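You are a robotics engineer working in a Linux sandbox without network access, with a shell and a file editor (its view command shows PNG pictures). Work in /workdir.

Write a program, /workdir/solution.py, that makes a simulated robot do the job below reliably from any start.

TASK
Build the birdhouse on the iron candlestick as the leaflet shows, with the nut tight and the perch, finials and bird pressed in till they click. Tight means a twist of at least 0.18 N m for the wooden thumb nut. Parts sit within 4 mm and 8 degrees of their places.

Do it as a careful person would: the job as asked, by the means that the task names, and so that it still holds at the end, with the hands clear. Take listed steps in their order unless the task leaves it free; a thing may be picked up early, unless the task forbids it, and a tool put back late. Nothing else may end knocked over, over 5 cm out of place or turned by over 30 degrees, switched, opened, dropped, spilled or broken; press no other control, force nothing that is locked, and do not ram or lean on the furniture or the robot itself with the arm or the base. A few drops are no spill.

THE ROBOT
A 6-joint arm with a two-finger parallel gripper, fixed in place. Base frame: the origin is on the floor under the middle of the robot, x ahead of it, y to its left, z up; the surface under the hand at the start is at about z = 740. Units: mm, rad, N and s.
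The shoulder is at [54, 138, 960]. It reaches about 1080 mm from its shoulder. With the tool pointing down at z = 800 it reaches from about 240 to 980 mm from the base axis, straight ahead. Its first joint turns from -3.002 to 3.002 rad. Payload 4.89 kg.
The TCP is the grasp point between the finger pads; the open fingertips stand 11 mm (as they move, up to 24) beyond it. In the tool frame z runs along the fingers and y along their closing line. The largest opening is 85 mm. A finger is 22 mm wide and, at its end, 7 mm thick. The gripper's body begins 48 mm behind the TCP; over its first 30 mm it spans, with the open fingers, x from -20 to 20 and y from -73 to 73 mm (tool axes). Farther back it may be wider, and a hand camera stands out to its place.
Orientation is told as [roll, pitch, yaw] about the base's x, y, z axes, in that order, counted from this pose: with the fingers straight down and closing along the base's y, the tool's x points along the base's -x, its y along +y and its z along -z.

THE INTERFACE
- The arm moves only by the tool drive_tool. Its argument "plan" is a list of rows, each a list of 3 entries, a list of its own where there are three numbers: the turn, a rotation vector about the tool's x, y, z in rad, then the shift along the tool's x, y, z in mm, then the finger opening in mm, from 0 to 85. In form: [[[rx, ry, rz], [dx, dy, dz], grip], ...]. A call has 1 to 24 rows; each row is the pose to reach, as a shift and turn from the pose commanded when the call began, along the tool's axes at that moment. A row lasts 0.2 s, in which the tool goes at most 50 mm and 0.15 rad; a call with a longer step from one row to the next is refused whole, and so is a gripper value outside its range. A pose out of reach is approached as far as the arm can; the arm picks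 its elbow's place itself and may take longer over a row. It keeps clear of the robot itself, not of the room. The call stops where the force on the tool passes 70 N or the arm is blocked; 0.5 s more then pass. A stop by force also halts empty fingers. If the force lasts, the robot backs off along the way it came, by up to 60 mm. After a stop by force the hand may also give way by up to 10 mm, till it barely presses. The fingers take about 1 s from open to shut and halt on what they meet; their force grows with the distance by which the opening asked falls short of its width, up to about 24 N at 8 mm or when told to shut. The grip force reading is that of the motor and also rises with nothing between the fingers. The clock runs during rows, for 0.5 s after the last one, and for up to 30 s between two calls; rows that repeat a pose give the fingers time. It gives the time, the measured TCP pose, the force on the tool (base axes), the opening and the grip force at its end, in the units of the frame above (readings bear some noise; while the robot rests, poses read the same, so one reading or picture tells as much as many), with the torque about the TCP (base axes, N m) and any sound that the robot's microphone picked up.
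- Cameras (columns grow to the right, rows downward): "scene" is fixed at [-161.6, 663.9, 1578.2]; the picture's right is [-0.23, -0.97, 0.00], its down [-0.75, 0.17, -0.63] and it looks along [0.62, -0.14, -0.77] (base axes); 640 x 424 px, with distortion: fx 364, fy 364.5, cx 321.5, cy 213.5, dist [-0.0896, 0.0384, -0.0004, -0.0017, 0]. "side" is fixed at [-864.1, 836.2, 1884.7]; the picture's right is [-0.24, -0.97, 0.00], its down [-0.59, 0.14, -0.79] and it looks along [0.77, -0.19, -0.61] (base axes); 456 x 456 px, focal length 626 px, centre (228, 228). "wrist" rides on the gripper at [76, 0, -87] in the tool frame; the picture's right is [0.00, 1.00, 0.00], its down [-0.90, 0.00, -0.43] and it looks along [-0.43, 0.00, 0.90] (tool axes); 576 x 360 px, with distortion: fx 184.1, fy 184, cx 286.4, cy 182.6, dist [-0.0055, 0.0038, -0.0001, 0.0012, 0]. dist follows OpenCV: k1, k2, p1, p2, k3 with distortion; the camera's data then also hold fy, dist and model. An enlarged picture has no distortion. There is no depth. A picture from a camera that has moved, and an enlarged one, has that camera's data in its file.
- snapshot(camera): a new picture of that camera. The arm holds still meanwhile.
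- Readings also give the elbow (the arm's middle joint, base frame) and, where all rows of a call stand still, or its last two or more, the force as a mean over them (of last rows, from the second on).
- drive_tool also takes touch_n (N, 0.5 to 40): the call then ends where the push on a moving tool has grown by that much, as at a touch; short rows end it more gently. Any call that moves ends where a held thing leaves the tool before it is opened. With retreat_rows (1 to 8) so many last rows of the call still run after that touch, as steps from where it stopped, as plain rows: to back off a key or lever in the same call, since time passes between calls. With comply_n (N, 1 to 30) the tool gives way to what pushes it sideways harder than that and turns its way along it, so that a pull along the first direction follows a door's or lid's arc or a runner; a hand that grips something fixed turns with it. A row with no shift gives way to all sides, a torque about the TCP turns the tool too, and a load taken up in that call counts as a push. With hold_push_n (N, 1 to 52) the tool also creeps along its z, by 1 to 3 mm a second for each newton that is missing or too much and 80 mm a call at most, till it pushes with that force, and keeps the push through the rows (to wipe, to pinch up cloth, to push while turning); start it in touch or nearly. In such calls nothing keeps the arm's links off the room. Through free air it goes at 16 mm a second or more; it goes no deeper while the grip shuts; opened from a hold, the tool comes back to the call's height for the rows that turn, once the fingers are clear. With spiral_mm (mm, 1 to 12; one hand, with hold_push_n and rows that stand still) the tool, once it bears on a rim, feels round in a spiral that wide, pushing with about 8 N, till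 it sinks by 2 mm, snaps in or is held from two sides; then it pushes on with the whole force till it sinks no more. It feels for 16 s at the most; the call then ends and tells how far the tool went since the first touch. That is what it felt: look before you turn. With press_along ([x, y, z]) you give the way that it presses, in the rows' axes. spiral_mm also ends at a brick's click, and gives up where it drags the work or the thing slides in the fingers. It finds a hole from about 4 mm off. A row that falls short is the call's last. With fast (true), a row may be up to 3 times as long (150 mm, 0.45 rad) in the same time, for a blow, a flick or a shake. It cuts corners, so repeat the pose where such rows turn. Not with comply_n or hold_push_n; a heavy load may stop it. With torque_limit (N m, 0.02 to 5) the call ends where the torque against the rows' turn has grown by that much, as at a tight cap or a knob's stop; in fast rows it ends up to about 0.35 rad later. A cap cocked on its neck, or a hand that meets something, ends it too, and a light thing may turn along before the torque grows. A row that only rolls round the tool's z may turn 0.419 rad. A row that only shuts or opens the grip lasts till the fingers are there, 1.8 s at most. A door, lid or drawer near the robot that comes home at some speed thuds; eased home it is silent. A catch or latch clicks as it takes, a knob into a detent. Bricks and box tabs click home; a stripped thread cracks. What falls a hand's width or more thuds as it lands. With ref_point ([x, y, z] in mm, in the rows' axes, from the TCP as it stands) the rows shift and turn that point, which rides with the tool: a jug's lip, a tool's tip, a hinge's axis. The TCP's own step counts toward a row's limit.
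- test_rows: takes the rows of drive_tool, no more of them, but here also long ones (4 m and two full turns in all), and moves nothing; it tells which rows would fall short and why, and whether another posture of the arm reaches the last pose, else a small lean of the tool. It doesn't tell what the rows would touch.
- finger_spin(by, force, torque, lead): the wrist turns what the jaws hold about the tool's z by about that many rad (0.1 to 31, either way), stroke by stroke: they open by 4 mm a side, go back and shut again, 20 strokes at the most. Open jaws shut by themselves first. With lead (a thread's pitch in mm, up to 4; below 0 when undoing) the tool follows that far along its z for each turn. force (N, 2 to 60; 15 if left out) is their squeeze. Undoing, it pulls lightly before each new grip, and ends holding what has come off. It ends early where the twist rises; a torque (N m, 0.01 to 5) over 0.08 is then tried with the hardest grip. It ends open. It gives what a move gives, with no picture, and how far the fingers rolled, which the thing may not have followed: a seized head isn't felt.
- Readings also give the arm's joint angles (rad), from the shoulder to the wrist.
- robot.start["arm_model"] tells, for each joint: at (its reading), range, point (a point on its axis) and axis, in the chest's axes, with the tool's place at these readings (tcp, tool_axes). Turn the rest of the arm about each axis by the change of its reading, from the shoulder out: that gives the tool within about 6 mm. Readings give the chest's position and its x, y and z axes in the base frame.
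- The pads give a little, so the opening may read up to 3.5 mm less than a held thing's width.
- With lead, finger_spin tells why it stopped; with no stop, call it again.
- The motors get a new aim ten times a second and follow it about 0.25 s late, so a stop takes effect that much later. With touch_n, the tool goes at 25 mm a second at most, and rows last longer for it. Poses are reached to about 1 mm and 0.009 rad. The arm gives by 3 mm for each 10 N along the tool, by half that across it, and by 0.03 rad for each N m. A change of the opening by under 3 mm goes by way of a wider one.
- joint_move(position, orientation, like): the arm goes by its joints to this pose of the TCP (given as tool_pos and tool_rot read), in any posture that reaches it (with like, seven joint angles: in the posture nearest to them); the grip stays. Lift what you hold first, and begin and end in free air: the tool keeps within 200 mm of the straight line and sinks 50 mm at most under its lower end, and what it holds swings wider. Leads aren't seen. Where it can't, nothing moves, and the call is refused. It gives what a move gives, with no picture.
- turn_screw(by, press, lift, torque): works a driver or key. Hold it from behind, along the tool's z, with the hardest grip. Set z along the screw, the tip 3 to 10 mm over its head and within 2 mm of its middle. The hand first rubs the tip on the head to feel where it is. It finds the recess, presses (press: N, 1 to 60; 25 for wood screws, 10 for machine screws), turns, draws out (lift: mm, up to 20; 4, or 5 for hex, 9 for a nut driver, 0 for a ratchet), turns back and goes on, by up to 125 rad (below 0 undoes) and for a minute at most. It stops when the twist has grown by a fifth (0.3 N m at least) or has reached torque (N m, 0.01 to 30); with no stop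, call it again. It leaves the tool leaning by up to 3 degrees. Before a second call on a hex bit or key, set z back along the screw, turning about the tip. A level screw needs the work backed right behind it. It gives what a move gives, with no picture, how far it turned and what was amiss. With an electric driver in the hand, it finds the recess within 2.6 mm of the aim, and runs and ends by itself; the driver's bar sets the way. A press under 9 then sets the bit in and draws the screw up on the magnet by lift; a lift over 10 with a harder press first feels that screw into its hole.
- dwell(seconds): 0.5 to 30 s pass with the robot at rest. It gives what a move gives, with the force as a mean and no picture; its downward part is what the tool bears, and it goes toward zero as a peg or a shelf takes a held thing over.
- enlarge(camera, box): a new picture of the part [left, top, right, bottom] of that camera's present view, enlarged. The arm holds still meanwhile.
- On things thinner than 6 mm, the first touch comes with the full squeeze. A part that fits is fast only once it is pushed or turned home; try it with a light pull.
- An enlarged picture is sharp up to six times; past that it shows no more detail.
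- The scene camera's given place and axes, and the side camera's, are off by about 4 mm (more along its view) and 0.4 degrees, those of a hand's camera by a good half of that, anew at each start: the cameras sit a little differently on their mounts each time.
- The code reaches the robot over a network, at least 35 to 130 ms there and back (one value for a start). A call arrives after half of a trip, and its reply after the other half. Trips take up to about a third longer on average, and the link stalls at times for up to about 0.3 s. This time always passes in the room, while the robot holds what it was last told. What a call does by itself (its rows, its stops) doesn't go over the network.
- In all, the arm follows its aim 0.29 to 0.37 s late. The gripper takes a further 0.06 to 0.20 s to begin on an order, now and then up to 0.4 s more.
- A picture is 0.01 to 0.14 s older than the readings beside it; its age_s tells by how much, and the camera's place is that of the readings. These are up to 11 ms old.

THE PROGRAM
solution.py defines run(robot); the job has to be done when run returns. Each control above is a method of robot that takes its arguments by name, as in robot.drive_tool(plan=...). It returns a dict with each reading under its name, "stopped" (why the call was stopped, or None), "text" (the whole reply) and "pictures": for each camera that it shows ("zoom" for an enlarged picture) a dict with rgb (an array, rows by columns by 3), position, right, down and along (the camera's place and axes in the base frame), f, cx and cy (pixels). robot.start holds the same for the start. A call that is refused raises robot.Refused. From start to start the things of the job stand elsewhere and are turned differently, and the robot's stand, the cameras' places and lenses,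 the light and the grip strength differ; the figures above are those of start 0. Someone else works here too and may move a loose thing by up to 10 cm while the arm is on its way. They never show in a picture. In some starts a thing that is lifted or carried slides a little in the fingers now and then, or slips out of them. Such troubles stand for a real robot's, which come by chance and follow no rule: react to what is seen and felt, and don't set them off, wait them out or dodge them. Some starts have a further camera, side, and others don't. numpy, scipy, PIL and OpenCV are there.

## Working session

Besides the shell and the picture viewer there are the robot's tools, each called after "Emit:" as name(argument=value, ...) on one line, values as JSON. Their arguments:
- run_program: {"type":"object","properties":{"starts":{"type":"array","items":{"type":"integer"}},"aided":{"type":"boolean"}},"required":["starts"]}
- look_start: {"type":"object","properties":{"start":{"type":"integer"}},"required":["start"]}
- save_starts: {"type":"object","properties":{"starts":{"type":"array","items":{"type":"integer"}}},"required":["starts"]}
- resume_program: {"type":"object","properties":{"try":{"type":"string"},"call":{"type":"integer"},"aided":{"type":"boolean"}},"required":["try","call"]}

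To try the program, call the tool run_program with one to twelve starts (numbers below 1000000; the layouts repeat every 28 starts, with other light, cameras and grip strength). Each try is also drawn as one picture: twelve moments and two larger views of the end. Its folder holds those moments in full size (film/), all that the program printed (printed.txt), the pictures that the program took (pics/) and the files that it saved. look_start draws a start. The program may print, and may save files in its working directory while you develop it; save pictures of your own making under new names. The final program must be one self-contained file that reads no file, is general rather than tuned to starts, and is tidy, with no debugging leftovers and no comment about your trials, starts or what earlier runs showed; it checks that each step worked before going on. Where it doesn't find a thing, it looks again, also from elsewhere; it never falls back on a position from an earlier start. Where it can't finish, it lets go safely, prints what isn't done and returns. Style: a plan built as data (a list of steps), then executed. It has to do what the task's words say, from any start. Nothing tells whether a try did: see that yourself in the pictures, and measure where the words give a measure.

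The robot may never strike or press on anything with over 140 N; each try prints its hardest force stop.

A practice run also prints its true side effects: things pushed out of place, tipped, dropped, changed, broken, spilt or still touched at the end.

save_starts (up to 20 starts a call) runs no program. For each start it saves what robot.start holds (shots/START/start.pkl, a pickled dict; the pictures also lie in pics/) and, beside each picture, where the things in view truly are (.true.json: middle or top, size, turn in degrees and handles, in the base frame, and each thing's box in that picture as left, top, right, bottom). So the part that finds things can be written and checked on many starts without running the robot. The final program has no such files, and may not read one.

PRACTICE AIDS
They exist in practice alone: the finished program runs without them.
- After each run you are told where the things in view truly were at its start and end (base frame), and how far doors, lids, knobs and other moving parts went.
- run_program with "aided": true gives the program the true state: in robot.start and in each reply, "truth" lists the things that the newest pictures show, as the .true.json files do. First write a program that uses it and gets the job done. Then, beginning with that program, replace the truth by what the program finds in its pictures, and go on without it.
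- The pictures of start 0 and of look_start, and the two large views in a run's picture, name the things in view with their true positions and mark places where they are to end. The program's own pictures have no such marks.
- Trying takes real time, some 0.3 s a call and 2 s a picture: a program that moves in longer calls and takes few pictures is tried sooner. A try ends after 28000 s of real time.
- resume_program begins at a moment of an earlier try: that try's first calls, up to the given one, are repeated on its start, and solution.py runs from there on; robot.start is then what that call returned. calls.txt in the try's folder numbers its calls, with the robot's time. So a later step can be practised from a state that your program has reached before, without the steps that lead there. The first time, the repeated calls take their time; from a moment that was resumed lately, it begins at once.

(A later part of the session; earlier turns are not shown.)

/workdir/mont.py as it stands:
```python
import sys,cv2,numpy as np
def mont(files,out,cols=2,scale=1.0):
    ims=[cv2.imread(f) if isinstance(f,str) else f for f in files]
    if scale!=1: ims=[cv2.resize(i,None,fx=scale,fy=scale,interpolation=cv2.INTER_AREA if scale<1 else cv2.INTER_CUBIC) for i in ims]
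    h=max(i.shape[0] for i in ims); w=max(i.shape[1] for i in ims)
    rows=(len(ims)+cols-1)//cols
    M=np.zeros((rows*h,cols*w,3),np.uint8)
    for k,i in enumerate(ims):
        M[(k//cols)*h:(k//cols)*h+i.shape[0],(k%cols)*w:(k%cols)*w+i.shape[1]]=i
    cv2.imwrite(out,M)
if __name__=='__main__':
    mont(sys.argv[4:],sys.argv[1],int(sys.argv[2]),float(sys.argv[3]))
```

```bash
cd /workdir && cat runs/018_start2/log.txt | cut -c1-200 | sed -n '20,400p'
```

```text
  v0 calibrate candlestick ok 0.55 | 0.1 2.4 -0.1 / -0.0 -0.0 0.1
  v0 calibrate roof ok 0.49 | 0.8 0.7 -0.1 / 0.0 -0.1 -0.0
  v0 calibrate gable rack ok 0.59 | -1.3 0.4 0.1 / 0.1 0.0 0.0
  v0 calibrate wall rack ok 0.43 | 1.2 1.8 0.0 / -0.0 -0.0 -0.4
  v0 calibrate leaflet ok 0.68 | -0.4 0.9 0.4 / 0.0 -0.1 -0.2
  v0 calibrate picket rack ok 0.66 | -0.2 -0.2 0.1 / -0.0 0.0 0.0
  v0 calibrate tray ok 0.49 | 0.9 -2.1 -0.1 / 0.0 0.0 0.0
  v0 calibrate nut ok 0.47 | 0.9 -0.2 0.0 / 0.0 -0.0 -0.2
  mount -0.1 -0.5 1.2 / 0.1 0.0 0.1 table 739.1
STEP 0 call 26
PICK floor -> candlestick cost 0.0 off 0 lean 0 w40 play 0 0 real 80
    #27 t50.4 drive 4  p[410.1, 576.6, 914.0] F[-0.2, -0.3, -1.4] w56.6   
    #28 t51.7 drive 3  p[409.9, 576.8, 841.7] F[0.5, -0.5, -0.3] w56.6   
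  v1 locate floor ok 0.61 | -0.3 -0.2 0.1 / -0.0 -0.0 0.0
    #31 t54.5 drive 4  p[410.0, 576.2, 794.3] F[0.2, 0.3, 0.1] w56.6   
    #32 t56.0 drive 4 {'touch_n': 6} p[409.9, 577.4, 775.7] F[1.1, -0.2, 0.2] w56.6   
  v2 pick floor ok 0.53 | 0.2 0.1 0.3 / 0.2 -0.1 -0.0
    #35 t58.1 drive 1  p[409.9, 575.9, 775.6] F[0.0, -0.6, -0.8] w56.6   
    #36 t60.2 drive 1  p[410.1, 576.8, 776.0] F[-0.8, -0.1, 1.9] w40.1   
    #37 t61.6 drive 3  p[410.1, 576.6, 788.6] F[0.0, -0.2, -1.5] w40.1   
    #38 t63.8 drive 7  p[410.2, 576.2, 944.8] F[-0.5, 1.1, -2.3] w40.1   
    #39 t67.1 drive 13  p[617.4, 643.3, 944.9] F[1.4, 0.5, -1.1] w40.1   
    #40 t68.2 drive 2  p[617.3, 643.7, 915.1] F[0.3, 0.1, -1.7] w40.1   
  v3 locate candlestick ok 0.63 | 0.3 -1.5 0.1 / -0.0 0.0 -0.2
    #43 t71.2 drive 5  p[580.9, 533.3, 914.7] F[0.2, -0.6, -2.1] w40.1   
    #44 t72.3 drive 2  p[580.0, 534.4, 885.7] F[-0.3, -0.6, -1.6] w40.1   
  v4 inspect floor ok 0.69 0.61 | 0.2 0.3 0.1 / -0.1 0.3 -0.2
    #47 t74.7 drive 2  p[580.8, 534.5, 873.9] F[0.7, 0.3, -0.7] w40.1   
    #48 t77.3 drive 13 {'touch_n': 6} p[580.6, 534.2, 858.1] F[-0.4, -0.2, -1.1] w40.1 stopped in row 10: the force on the tool changed by as much   
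  left 0.1 -0.1 7.7 / -0.2 0.1 -0.1
  left 0.1 -0.1 7.7 / -0.2 0.1 -0.1
    #49 t78.6 drive 3  p[580.8, 534.2, 876.2] F[-0.1, -0.5, -0.8] w40.1   
  v5 inspect floor ok 0.69 0.61 | 0.0 -0.0 0.1 / 0.1 0.0 0.0
    #52 t80.8 drive 1  p[580.5, 534.1, 874.2] F[0.2, 0.0, -1.8] w40.1   
    #53 t84.3 drive 14 {'touch_n': 6} p[580.6, 533.8, 850.6] F[-1.2, -2.0, 2.8] w40.1   
  left 0.2 -0.1 0.9 / 0.4 -0.0 0.2
    #54 t86.0 drive 1  p[580.6, 533.9, 850.6] F[0.2, 0.4, 0.1] w47.1   
    #55 t87.7 drive 5  p[580.1, 533.9, 909.1] F[0.5, -0.1, -0.5] w47.1   
  v6 check floor ok 0.63 | -0.0 -0.2 0.6 / -0.1 0.1 0.1
STEP 1 call 57
PICK nut -> floor cost 2.0 off 0 lean 0 w34 play 0 0 real 136
    #58 t90.8 drive 4  p[481.6, 487.8, 908.3] F[-0.4, 0.0, 0.0] w50.7   
    #59 t92.3 drive 4  p[481.8, 488.1, 829.7] F[0.6, 0.6, 0.4] w50.7   
  v7 locate nut FAIL 0.43 | 0.0 0.0 0.0 / 0.0 0.0 0.0
  v8 locate nut ok 0.43 0.43 0.43 0.40 0.40 0.44 0.43 | 0.7 0.3 0.0 / -0.0 -0.0 -155.2
  !! pick Trouble the nut has been moved
PICK nut -> floor cost 2.0 off 0 lean 0 w34 play 0 0 real 144
    #62 t95.7 drive 1  p[481.7, 488.0, 830.0] F[0.6, -0.1, 0.7] w50.7   
    #63 t96.5 drive 1  p[481.4, 486.7, 830.0] F[0.0, 0.6, 0.9] w50.7   
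  v9 locate nut FAIL 0.41 | 0.0 0.0 0.0 / 0.0 0.0 0.0
  v10 locate nut ok 0.41 0.41 0.42 0.41 0.42 0.40 0.40 | 0.5 -0.8 -0.0 / 0.0 0.0 -39.1
    #66 t101.3 drive 10  p[481.8, 485.7, 783.5] F[0.2, 0.1, 0.4] w50.7   
    #67 t102.8 drive 4 {'touch_n': 6} p[481.1, 486.3, 765.1] F[0.2, 0.0, -0.8] w50.7   
  v11 pick nut ok 0.41 | -0.2 0.4 -0.0 / -0.8 0.1 0.0
    #70 t105.5 drive 1  p[481.1, 486.3, 765.2] F[-0.5, 0.5, -0.7] w33.6   
    #71 t106.8 drive 3  p[480.9, 486.1, 777.5] F[0.6, 0.3, 1.0] w33.6   
    #72 t108.8 drive 6  p[480.2, 485.7, 904.8] F[-0.9, -0.1, 0.0] w33.6   
    #73 t111.5 drive 10  p[632.0, 568.6, 905.8] F[-0.5, 0.0, -0.4] w33.6   
    #74 t112.6 drive 2  p[630.9, 568.6, 875.2] F[-0.1, 0.2, 0.3] w33.6   
  v12 locate candlestick ok 0.60 | -0.1 -0.1 -0.3 / 0.0 -0.0 -0.0
  v13 inspect nut ok 0.34 0.25 | -0.0 -0.3 -0.1 / -0.5 -0.2 0.0
    #79 t116.2 drive 2  p[632.3, 569.8, 864.8] F[0.1, 0.1, 0.0] w33.6   
    #80 t117.8 drive 5 {'touch_n': 4} p[632.4, 569.5, 859.8] F[0.6, -0.1, 1.2] w33.6 stopped in row 5: the force on the tool changed by as much a  
    #81 t184.8 finge 0 {'by': 31, 'force': 15, 'torque': 0.25, 'lead': 1.25} p[632.5, 569.6, 856.0] F[-0.4, -0.7, 0.9] w50.3   
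    #82 t249.7 finge 0 {'by': 31, 'force': 15, 'torque': 0.25, 'lead': 1.25} p[632.5, 569.3, 853.6] F[0.7, -0.5, -0.6] w50.4   
    #83 t285.6 finge 0 {'by': 31, 'force': 15, 'torque': 0.25, 'lead': 1.25} p[632.9, 569.7, 853.6] F[-0.3, 0.3, -0.5] w50.4 the twist at the wrist rose to the torque asked for  
    #84 t286.6 drive 1  p[632.9, 569.7, 853.6] F[-0.6, 0.0, -0.1] w50.4   
    #85 t288.3 drive 5  p[632.2, 569.8, 913.0] F[-0.8, -0.2, 0.0] w50.4   
  v14 check nut ok 0.37 | 0.1 0.4 -0.1 / -0.0 -0.0 -0.0
STEP 2 call 87
PICK back gable -> floor cost 1.4 off 15 lean 0 w12 play 0 0 real 435
    #88 t290.8 drive 2  p[631.3, 569.9, 941.4] F[0.3, 1.0, -0.5] w28.0   
    #89 t294.5 drive 15  p[434.5, 822.9, 941.3] F[-0.1, -0.4, -0.3] w28.0   
  v15 locate gable rack ok 0.65 | 0.6 -2.0 -0.1 / -0.1 0.0 0.0
    #92 t297.3 drive 4  p[424.3, 829.7, 895.9] F[0.4, -0.2, 0.2] w28.0   
    #93 t298.8 drive 4 {'touch_n': 6} p[420.9, 833.2, 878.7] F[0.0, 0.0, -0.7] w28.0   
  v16 pick back gable ok 0.72 | -0.2 0.2 -0.0 / 0.1 0.0 -0.1
    #96 t301.8 drive 1  p[421.0, 833.2, 878.9] F[-0.4, -0.4, 0.6] w12.1   
    #97 t303.5 drive 5  p[420.9, 833.3, 901.0] F[0.5, 0.0, -0.9] w12.1   
    #98 t305.9 drive 7  p[406.8, 798.2, 1061.8] F[-0.2, -0.3, -0.6] w12.1   
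    #99 t310.2 drive 18  p[570.2, 675.6, 1052.4] F[0.3, -0.3, -0.6] w12.1   
    #100 t313.2 drive 11  p[655.7, 586.4, 1060.6] F[-0.3, 0.5, -0.7] w12.1   
    #101 t314.7 drive 4  p[665.0, 596.6, 970.5] F[-0.8, -0.1, -0.6] w12.1   
  v17 locate candlestick ok 0.57 | -0.3 0.2 -0.1 / 0.0 -0.0 -0.0
  v18 inspect back gable ok 0.50 0.42 | 0.1 0.1 0.1 / 0.0 -0.0 -0.1
    #106 t318.4 drive 2  p[665.4, 596.2, 960.4] F[0.0, -0.6, -1.5] w12.1   
    #107 t320.9 drive 9 {'touch_n': 6} p[665.3, 596.3, 945.9] F[-0.7, 0.3, 2.7] w12.1   
  left 0.6 0.1 -0.2 / -0.0 -0.3 -0.1
    #108 t322.0 drive 1  p[665.3, 596.5, 943.9] F[0.0, 0.3, 0.6] w18.8   
    #109 t323.7 drive 5  p[657.0, 608.8, 1001.2] F[-0.9, -0.4, 0.5] w18.8   
  v19 check back gable ok 0.62 | 0.0 -0.0 -0.2 / 0.0 0.0 -0.1
STEP 3 call 111
PICK front gable -> floor cost 1.0 off 0 lean 0 w12 play 0 0 real 485
    #112 t327.7 drive 5  p[524.9, 736.3, 1002.0] F[-0.9, 0.3, 0.4] w27.7   
    #113 t329.9 drive 3  p[525.2, 738.4, 943.6] F[-0.7, 0.1, 0.5] w27.7   
  v20 locate gable rack ok 0.60 | -0.4 0.4 0.0 / 0.0 0.0 0.0
    #116 t332.7 drive 4  p[525.0, 738.4, 897.1] F[0.0, -0.1, 0.6] w27.7   
    #117 t334.2 drive 4 {'touch_n': 6} p[525.0, 738.4, 878.7] F[-0.3, -0.5, 0.7] w27.7   
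  v21 pick front gable ok 0.63 | -0.5 -0.3 -0.0 / 0.0 0.4 0.1
    #120 t336.9 drive 1  p[525.0, 738.4, 878.7] F[-0.5, 0.0, -0.6] w12.2   
    #121 t338.6 drive 5  p[524.9, 739.2, 901.2] F[-0.4, 0.4, -0.5] w12.2   
    #122 t341.0 drive 7  p[511.0, 717.9, 1060.1] F[0.9, 0.5, -1.2] w12.2   
    #123 t343.2 drive 7  p[597.9, 546.2, 1060.8] F[0.9, -0.3, -1.1] w12.2   
    #124 t344.7 drive 4  p[597.5, 545.7, 970.9] F[-0.2, -0.6, -0.6] w12.2   
  v22 locate candlestick ok 0.49 | 0.2 -0.1 0.4 / -0.1 -0.1 -0.0
  v23 inspect front gable ok 0.69 0.59 | -0.7 0.4 -0.0 / 0.2 0.3 -0.1
    #129 t348.4 drive 2  p[597.9, 545.6, 961.5] F[0.6, 0.7, -0.2] w12.2   
    #130 t351.0 drive 9 {'touch_n': 6} p[598.3, 546.4, 945.8] F[0.4, -1.2, 2.1] w12.2   
  left 0.3 0.1 -0.8 / -0.0 -0.1 -0.1
    #131 t352.7 drive 1  p[598.0, 546.4, 944.8] F[0.3, -0.3, 0.4] w18.9   
    #132 t354.4 drive 5  p[598.4, 547.2, 1004.6] F[-0.2, 0.5, 0.0] w18.9   
  v24 check front gable ok 0.68 | -0.4 0.0 -0.7 / 0.1 0.1 -0.1
STEP 4 call 134
PICK wall 2 -> floor cost 0.9 off 0 lean 0 w6 play 0 0 real 525
    #135 t359.9 drive 16  p[709.7, 501.9, 1006.7] F[0.5, 0.3, -0.3] w22.1   
    #136 t362.6 drive 10  p[770.1, 459.6, 1003.9] F[-0.5, 0.3, -0.7] w22.1   
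    #137 t364.3 drive 5  p[770.1, 459.5, 891.2] F[1.0, 0.4, 0.7] w22.1   
  v25 locate wall rack FAIL 0.40 | 0.0 0.0 0.0 / 0.0 0.0 0.0
  v26 locate wall rack ok 0.40 0.40 0.40 0.32 0.28 0.34 0.30 | 0.0 0.2 -0.1 / 0.0 -0.0 1.5
    #140 t368.1 drive 4  p[770.0, 458.5, 843.1] F[0.0, 0.1, -0.2] w22.1   
    #141 t369.6 drive 4 {'touch_n': 6} p[769.9, 458.5, 825.3] F[1.0, 0.1, -0.3] w22.1   
  v27 pick wall 2 ok 0.55 | -0.2 -0.2 0.0 / -0.0 -0.1 -0.4
    #144 t372.3 drive 1  p[769.8, 458.4, 825.3] F[-0.2, 0.1, 0.0] w6.1   
    #145 t374.2 drive 6  p[769.7, 458.5, 850.6] F[0.1, -0.1, 0.0] w6.1   
    #146 t376.2 drive 6  p[769.7, 458.7, 985.8] F[-0.5, 0.1, 0.0] w6.1   
    #147 t379.3 drive 12  p[654.7, 537.1, 986.4] F[0.7, 0.0, 0.8] w6.1   
  v28 locate candlestick ok 0.52 | -0.0 -0.0 -0.1 / -0.0 -0.0 0.1
  v29 inspect wall 2 ok 0.67 0.59 | -0.1 0.0 -0.0 / 0.0 0.1 0.1
    #152 t383.0 drive 2  p[656.1, 537.2, 975.1] F[0.6, -1.4, -1.7] w6.1   
    #153 t387.3 drive 18 {'touch_n': 6} p[655.5, 537.1, 906.4] F[0.3, 0.0, 1.9] w6.1   
  left -0.3 -0.4 -0.2 / -0.2 0.1 0.2
    #154 t389.0 drive 1  p[655.4, 537.3, 904.3] F[1.0, -0.6, 0.6] w12.7   
    #155 t390.7 drive 5  p[655.1, 537.2, 965.5] F[0.0, -0.4, 0.5] w12.7   
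  v30 check wall 2 ok 0.77 | -0.7 -0.1 -0.2 / 0.1 0.6 0.0
STEP 5 call 157
PICK wall 1 -> floor cost 0.9 off 0 lean 0 w6 play 0 0 real 570
    #158 t393.4 drive 2  p[655.0, 537.0, 994.4] F[-0.6, 0.0, 0.6] w21.8   
    #159 t398.5 drive 22  p[845.8, 382.8, 994.2] F[0.6, 0.0, -0.3] w21.8   
    #160 t400.2 drive 5  p[847.0, 384.1, 890.3] F[0.2, -0.7, 0.4] w21.8   
  v31 locate wall rack FAIL 0.37 | 0.0 0.0 0.0 / 0.0 0.0 0.0
  v32 locate wall rack ok 0.37 0.38 0.32 0.20 0.22 0.19 0.19 | 0.4 0.9 -0.0 / 0.0 -0.0 -0.0
    #163 t403.9 drive 4  p[845.9, 382.9, 843.0] F[0.1, 0.0, -0.5] w21.8   
    #164 t405.4 drive 4 {'touch_n': 6} p[845.7, 383.1, 824.9] F[-0.4, -0.5, -0.1] w21.8   
  v33 pick wall 1 ok 0.49 | -0.3 -0.7 -0.0 / -1.2 -0.0 0.6
    #167 t407.7 drive 2  p[845.9, 383.0, 825.2] F[-0.4, 0.2, -0.3] w21.8   
    #168 t408.6 drive 1  p[846.0, 383.8, 825.1] F[0.5, 0.0, 0.3] w21.8   
    #169 t410.1 drive 1  p[846.1, 383.9, 825.3] F[0.4, -0.2, 0.1] w6.2   
    #170 t412.0 drive 6  p[847.0, 383.7, 851.5] F[-0.3, 0.2, 0.0] w6.2   
    #171 t414.4 drive 8  p[821.4, 372.1, 1047.2] F[0.0, -0.4, 0.4] w6.2   
    #172 t419.1 drive 20  p[609.7, 603.2, 1046.1] F[0.2, 0.1, -0.2] w6.2   
    #173 t420.5 drive 3  p[610.1, 603.0, 987.0] F[-0.1, 0.6, -0.5] w6.2   
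  v34 locate candlestick FAIL 0.41 | 0.0 0.0 0.0 / 0.0 0.0 0.0
  v35 locate candlestick ok 0.41 0.14 0.10 0.07 0.05 0.05 0.07 | 0.4 -0.0 -0.0 / -0.1 0.0 0.0
  v36 inspect wall 1 ok 0.65 0.63 | 0.4 -0.1 0.0 / -0.1 -0.2 0.0
    #178 t425.8 drive 2  p[609.8, 602.7, 975.2] F[-0.1, 0.6, 0.4] w6.2   
    #179 t430.4 drive 18 {'touch_n': 6} p[610.2, 602.2, 906.6] F[-0.3, -0.5, 0.3] w6.2 stopped in row 18: the force on the tool changed by as much   
  left -0.1 -0.3 -0.1 / 0.0 -0.1 -0.1
    #180 t431.5 drive 1  p[610.3, 602.2, 906.6] F[-1.0, 0.0, -0.7] w12.8   
    #181 t433.2 drive 5  p[610.9, 602.1, 966.4] F[0.0, 0.2, -0.4] w12.8   
  v37 check wall 1 ok 0.82 | -0.0 -0.0 0.3 / 0.0 -0.0 -0.1
STEP 6 call 183
PICK perch -> front gable cost 1.6 off 30 lean 0 w16 play 0 0 real 627
    #184 t435.7 drive 2  p[610.7, 602.1, 996.1] F[-0.2, -0.6, 0.9] w31.9   
    #185 t439.0 drive 13  p[270.8, 719.6, 996.1] F[-0.5, -0.2, -0.5] w31.9   
    #186 t440.9 drive 6  p[271.4, 719.4, 865.0] F[-0.8, 0.6, -0.5] w31.9   
  v38 locate tray ok 0.59 | 1.3 -1.8 0.1 / 0.0 0.0 -0.1
    #189 t443.7 drive 4  p[250.4, 730.0, 824.0] F[0.4, 0.4, 0.0] w31.9   
    #190 t445.2 drive 4 {'touch_n': 6} p[244.3, 734.1, 808.4] F[0.7, 0.4, 0.7] w31.9   
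  v39 pick perch ok 0.83 | -0.1 -0.1 0.0 / -0.2 0.1 0.0
    #193 t447.9 drive 1  p[244.4, 734.0, 808.5] F[0.9, -0.7, 0.6] w16.1   
    #194 t449.6 drive 5  p[245.2, 734.0, 831.4] F[-0.7, -0.5, 0.6] w16.1   
    #195 t452.4 drive 7  p[243.9, 733.4, 990.7] F[-0.3, -0.1, 0.0] w16.1   
    #196 t457.1 drive 20  p[538.4, 495.7, 991.5] F[0.5, 0.1, -0.7] w16.1   
    #197 t458.8 drive 5  p[538.1, 495.3, 871.0] F[-0.7, -0.2, 0.7] w16.1   
  v40 locate candlestick ok 0.53 | -0.2 1.1 0.1 / 0.1 0.0 0.1
  v41 line_up front gable ok 0.81 | 0.5 0.8 0.7 / 0.4 -0.1 -0.0
  v42 inspect perch ok 0.36 0.28 | -0.1 -0.1 0.0 / -0.1 0.1 0.0
    #204 t463.7 drive 2  p[548.6, 502.7, 871.4] F[-0.4, -0.1, -0.1] w16.1   
    #205 t466.0 drive 8 {'touch_n': 6} p[561.2, 511.5, 872.0] F[-0.8, -0.5, 0.8] w16.1   
  left -0.1 0.3 -2.1 / -0.0 -0.2 0.1
  left -0.1 0.3 -2.1 / -0.0 -0.2 0.1
    #206 t467.1 drive 2 {'touch_n': 12} p[561.6, 512.0, 872.4] F[-1.3, -0.7, 1.0] w16.1  snap 
  left -0.4 0.6 -2.7 / -0.2 -0.2 0.1
    #207 t468.6 drive 4 {'touch_n': 20} p[562.5, 512.4, 873.0] F[-6.5, -4.4, 4.8] w16.1   
  left -0.3 1.2 -3.7 / -0.2 -0.1 0.1
    #208 t470.5 drive 6 {'touch_n': 30} p[567.5, 515.4, 873.6] F[-8.1, -5.5, 5.6] w15.7   
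  !! click Trouble the perch does not click
```

```bash
cd /workdir && cat runs/018_start2/printed.txt; tail -12 runs/018_start2/calls.txt; ls runs/018_start2/ | tr '\n' ' '; python3 mont.py /tmp/m.png 2 0.9 runs/018_start2/v040*.jpg runs/018_start2/v041*.jpg runs/018_start2/v042*.jpg runs/018_start2/v039*.jpg
```

```text
#61 pick Trouble the nut has been moved
#208 click Trouble the perch does not click
GAVE UP the perch does not click
calls 208 real 682
197 458.8 s drive_tool
198 459.9 s dwell
199 460.0 s enlarge
200 461.2 s dwell
201 461.3 s enlarge
202 462.5 s dwell
203 462.6 s enlarge
204 463.7 s drive_tool
205 466.0 s drive_tool
206 467.1 s drive_tool
207 468.6 s drive_tool
208 470.5 s drive_tool
calls.txt film film.png log.txt pics printed.txt solution.py step00_26.pkl step01_57.pkl step02_87.pkl step03_111.pkl step04_134.pkl step05_157.pkl step06_183.pkl survey.jpg v001_locate_floor.jpg v002_pick_floor.jpg v003_locate_candlestick.jpg v004_inspect_floor.jpg v005_inspect_floor.jpg v006_check_floor.jpg v007_locate_nut_FAIL.jpg v008_locate_nut.jpg v009_locate_nut_FAIL.jpg v010_locate_nut.jpg v011_pick_nut.jpg v012_locate_candlestick.jpg v013_inspect_nut.jpg v014_check_nut.jpg v015_locate_gable_rack.jpg v016_pick_back_gable.jpg v017_locate_candlestick.jpg v018_inspect_back_gable.jpg v019_check_back_gable.jpg v020_locate_gable_rack.jpg v021_pick_front_gable.jpg v022_locate_candlestick.jpg v023_inspect_front_gable.jpg v024_check_front_gable.jpg v025_locate_wall_rack_FAIL.jpg v026_locate_wall_rack.jpg v027_pick_wall_2.jpg v028_locate_candlestick.jpg v029_inspect_wall_2.jpg v030_check_wall_2.jpg v031_locate_wall_rack_FAIL.jpg v032_locate_wall_rack.jpg v033_pick_wall_1.jpg v034_locate_candlestick_FAIL.jpg v035_locate_candlestick.jpg v036_inspect_wall_1.jpg v037_check_wall_1.jpg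 v038_locate_tray.jpg v039_pick_perch.jpg v040_locate_candlestick.jpg v041_line_up_front_gable.jpg v042_inspect_perch.jpg w0009.pkl w0013.pkl w0017.pkl w0021.pkl w0025.pkl w0030.pkl w0034.pkl w0042.pkl w0046.pkl w0051.pkl w0057.pkl w0061.pkl w0065.pkl w0069.pkl w0076.pkl w0078.pkl w0087.pkl w0091.pkl w0095.pkl w0103.pkl w0105.pkl w0111.pkl w0115.pkl w0119.pkl w0126.pkl w0128.pkl w0134.pkl w0139.pkl w0143.pkl w0149.pkl w0151.pkl w0157.pkl w0162.pkl w0166.pkl w0175.pkl w0177.pkl w0183.pkl w0188.pkl w0192.pkl w0199.pkl w0201.pkl w0203.pkl 
```

View /tmp/m.png

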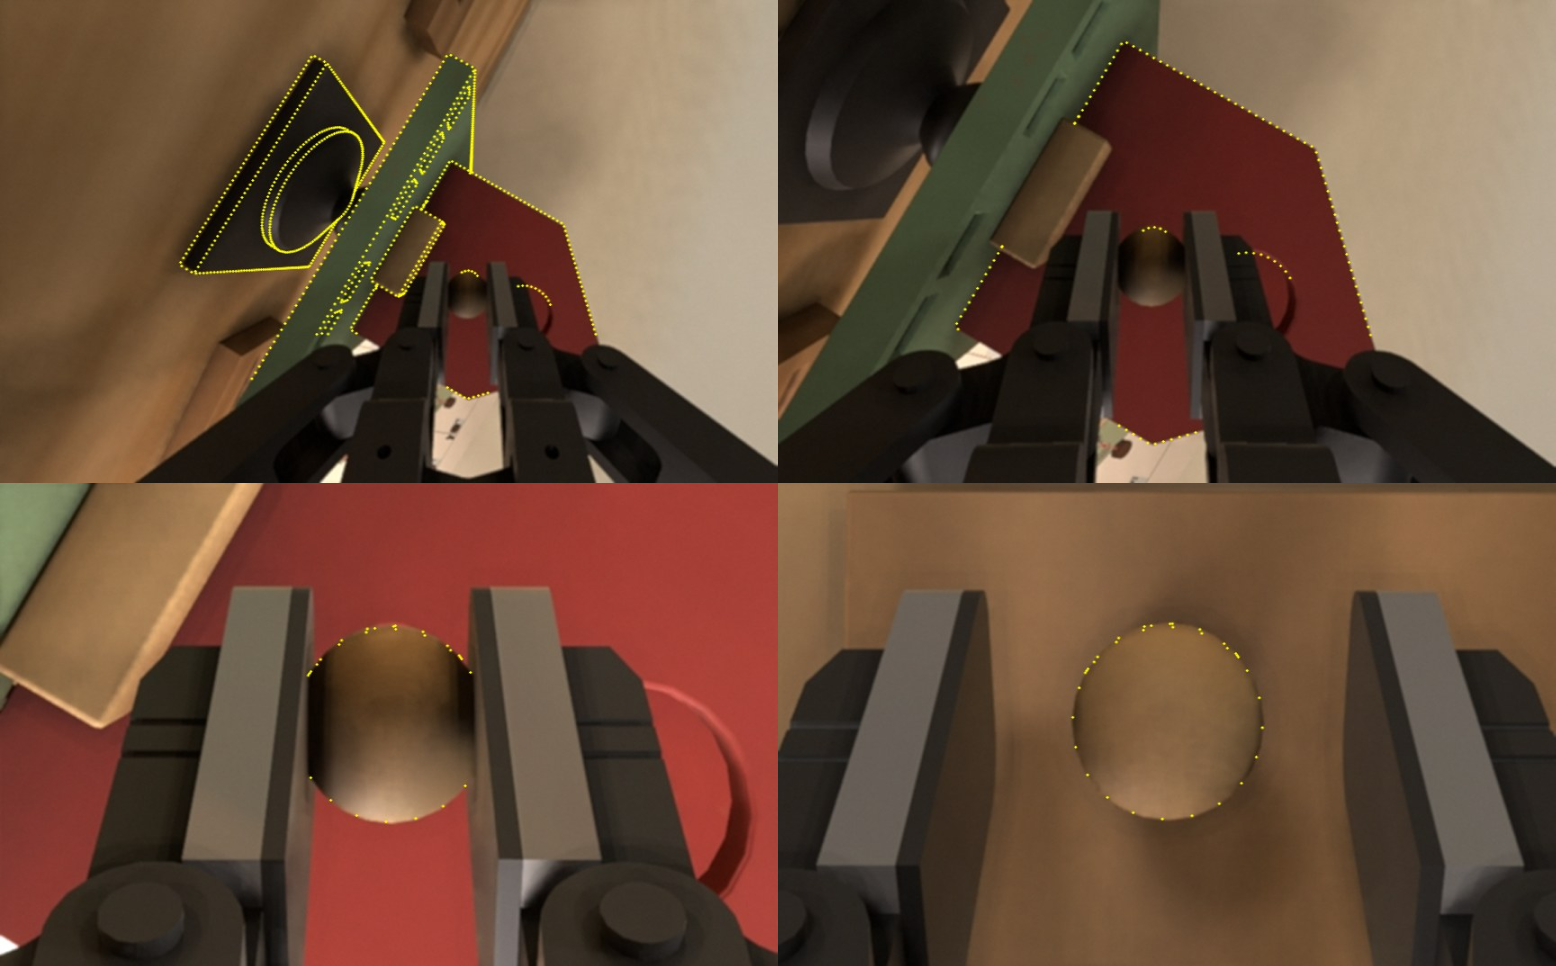

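View /workdir/runs/018_start2/film.png

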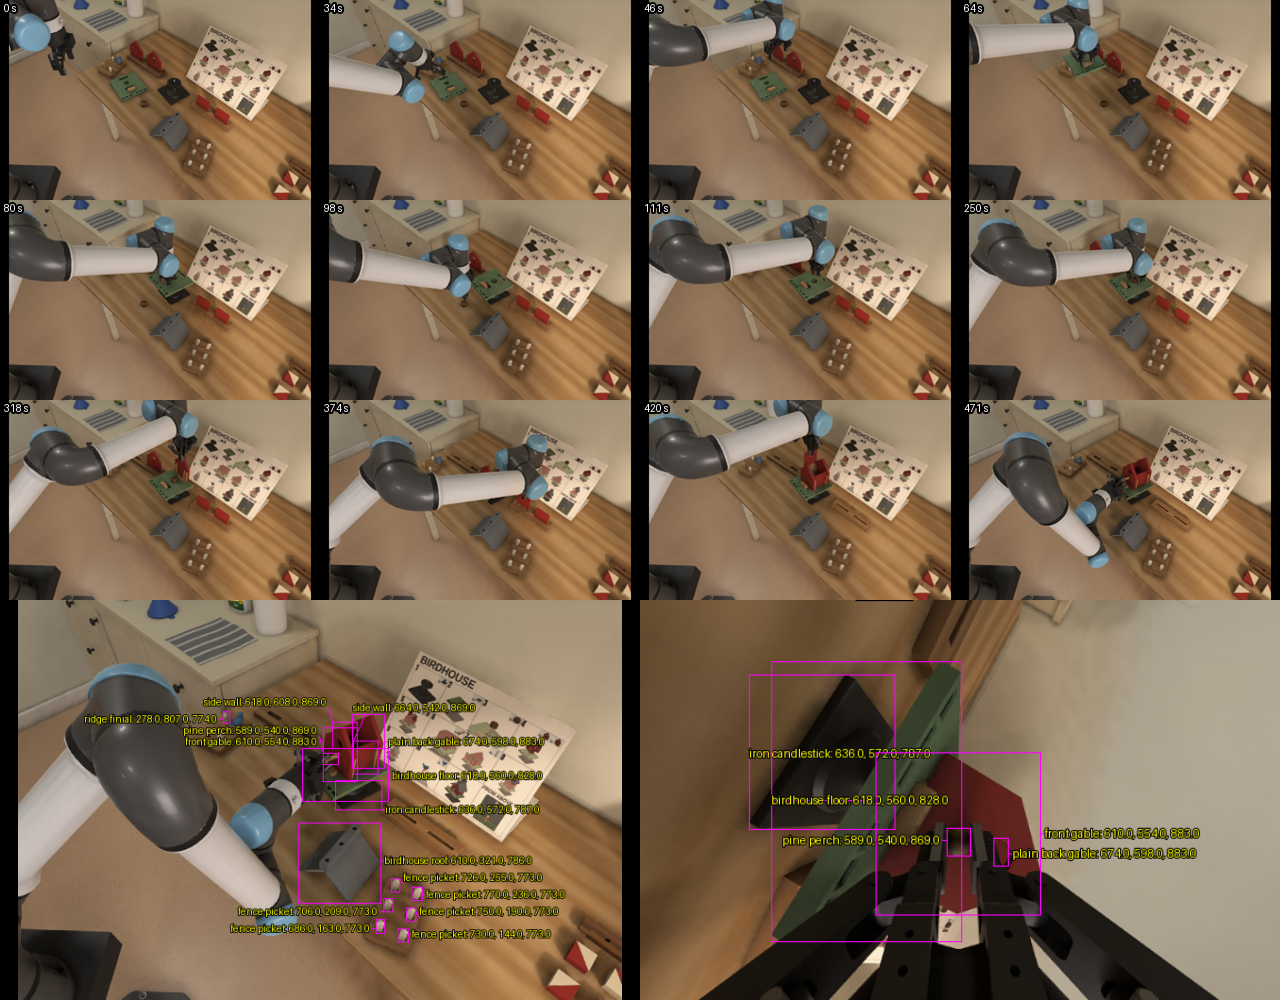

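```bash
cd /workdir && cat runs/018_start3/log.txt | cut -c1-200 | tail -42; ls runs/018_start3/v0{1,2}*; python3 mont.py /tmp/m.png 2 0.9 runs/018_start1/v003*.jpg runs/018_start1/v005*.jpg $(ls runs/018_start3/v*.jpg | tail -4)
```

```text
    #74 t277.7 drive 5  p[468.7, 622.8, 914.8] F[-0.7, 0.0, -1.2] w50.0   
  v11 check nut ok 0.40 | 0.3 0.6 -0.4 / -0.0 0.0 -0.0
STEP 2 call 76
PICK back gable -> floor cost 6.2 off 15 lean 15 w13 play 0 0 real 432
    #77 t280.1 drive 2  p[467.8, 622.7, 961.2] F[0.2, 0.0, 0.2] w29.3   
    #78 t283.4 drive 12  p[356.4, 900.3, 962.1] F[1.5, 0.1, -1.0] w29.3   
  v12 locate gable rack ok 0.54 | 1.9 -1.0 -0.2 / 0.1 -0.0 0.2
    #81 t286.1 drive 4  p[363.1, 910.7, 916.6] F[-0.1, -1.1, -0.1] w29.3   
    #82 t287.6 drive 4 {'touch_n': 6} p[364.1, 916.1, 899.8] F[-0.3, -1.0, -0.4] w29.3   
  v13 pick back gable ok 0.65 | -0.1 -0.8 0.0 / -0.3 0.1 -0.2
    #85 t289.7 drive 1  p[363.8, 915.2, 900.0] F[0.4, 0.2, 0.1] w29.3   
    #86 t291.4 drive 1  p[363.8, 915.2, 900.0] F[-0.9, 0.2, 0.1] w12.2   
    #87 t293.3 drive 5  p[362.9, 912.9, 922.5] F[0.5, 1.1, 0.6] w12.2   
    #88 t295.4 drive 6  p[351.5, 877.3, 1052.3] F[0.6, -0.2, -0.7] w12.2   
    #89 t299.9 drive 19  p[460.8, 723.8, 1045.1] F[-0.6, -0.1, -0.5] w12.2   
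    #90 t302.4 drive 9  p[494.0, 645.3, 1053.2] F[-0.1, -0.5, -0.8] w12.2   
    #91 t303.7 drive 3  p[502.3, 657.6, 992.7] F[0.7, -0.5, -0.7] w12.2   
  v14 locate candlestick ok 0.50 | -0.0 -0.2 0.2 / -0.1 -0.0 -1.7
  v15 inspect back gable ok 0.43 0.50 | -0.2 1.0 -0.3 / 0.6 0.1 0.3
    #96 t307.2 drive 2  p[503.1, 656.6, 981.8] F[0.5, -0.3, -1.5] w12.2   
    #97 t309.6 drive 8 {'touch_n': 6} p[503.4, 656.6, 967.1] F[-1.1, 0.2, 1.3] w12.2   
  left 0.1 -0.5 -0.8 / -0.2 0.0 0.0
    #98 t310.9 drive 1  p[503.4, 656.5, 966.1] F[-0.3, 0.1, 0.5] w20.5   
    #99 t312.6 drive 5  p[505.3, 655.0, 1024.4] F[0.3, -0.1, 0.7] w20.5   
  v16 check back gable ok 0.54 | 0.5 0.2 -0.3 / 0.1 -0.3 -0.0
STEP 3 call 101
PICK front gable -> floor cost 6.3 off 25 lean -14 w13 play 0 0 real 481
    #102 t316.9 drive 12  p[464.1, 854.2, 1024.8] F[0.2, 1.0, -0.9] w29.2   
    #103 t318.2 drive 3  p[466.8, 860.2, 955.6] F[0.6, 0.7, -0.8] w29.2   
  v17 locate gable rack ok 0.54 | -1.3 -0.3 0.1 / -0.0 0.0 0.2
    #106 t320.8 drive 4  p[485.2, 866.4, 914.1] F[0.4, -0.1, 0.6] w29.2   
    #107 t322.4 drive 4 {'touch_n': 6} p[492.4, 868.5, 897.8] F[-0.4, -0.4, -0.8] w29.2   
  v18 pick front gable ok 0.49 | -0.0 -0.2 -0.0 / -0.1 0.0 -0.3
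    #110 t325.0 drive 1  p[492.2, 868.3, 898.1] F[0.3, -0.8, 0.5] w12.8   
    #111 t326.7 drive 5  p[492.3, 868.0, 920.3] F[-0.4, 0.4, -0.7] w12.5   
    #112 t329.4 drive 9  p[459.9, 803.1, 1140.8] F[-0.2, 0.3, -0.4] w12.5   
    #113 t332.1 drive 10  p[428.4, 594.6, 1141.4] F[0.3, -0.1, 0.0] w12.5   
    #114 t334.0 drive 6  p[431.1, 594.9, 991.0] F[0.3, -0.1, 0.0] w12.5   
  v19 locate candlestick FAIL 0.39 | 0.0 0.0 0.0 / 0.0 0.0 0.0
  v20 locate candlestick ok 0.39 0.12 0.07 0.09 0.08 0.05 0.06 | -0.3 0.1 -0.1 / -0.0 0.0 -0.2
  v21 inspect front gable FAIL 0.10 0.08 | 0.0 0.0 0.0 / 0.0 0.0 0.0
  !! inspect Trouble the front gable cannot be made out in the fingers
runs/018_start3/v010_inspect_nut.jpg
runs/018_start3/v011_check_nut.jpg
runs/018_start3/v012_locate_gable_rack.jpg
runs/018_start3/v013_pick_back_gable.jpg
runs/018_start3/v014_locate_candlestick.jpg
runs/018_start3/v015_inspect_back_gable.jpg
runs/018_start3/v016_check_back_gable.jpg
runs/018_start3/v017_locate_gable_rack.jpg
runs/018_start3/v018_pick_front_gable.jpg
runs/018_start3/v019_locate_candlestick_FAIL.jpg
runs/018_start3/v020_locate_candlestick.jpg
runs/018_start3/v021_inspect_front_gable_FAIL.jpg
```

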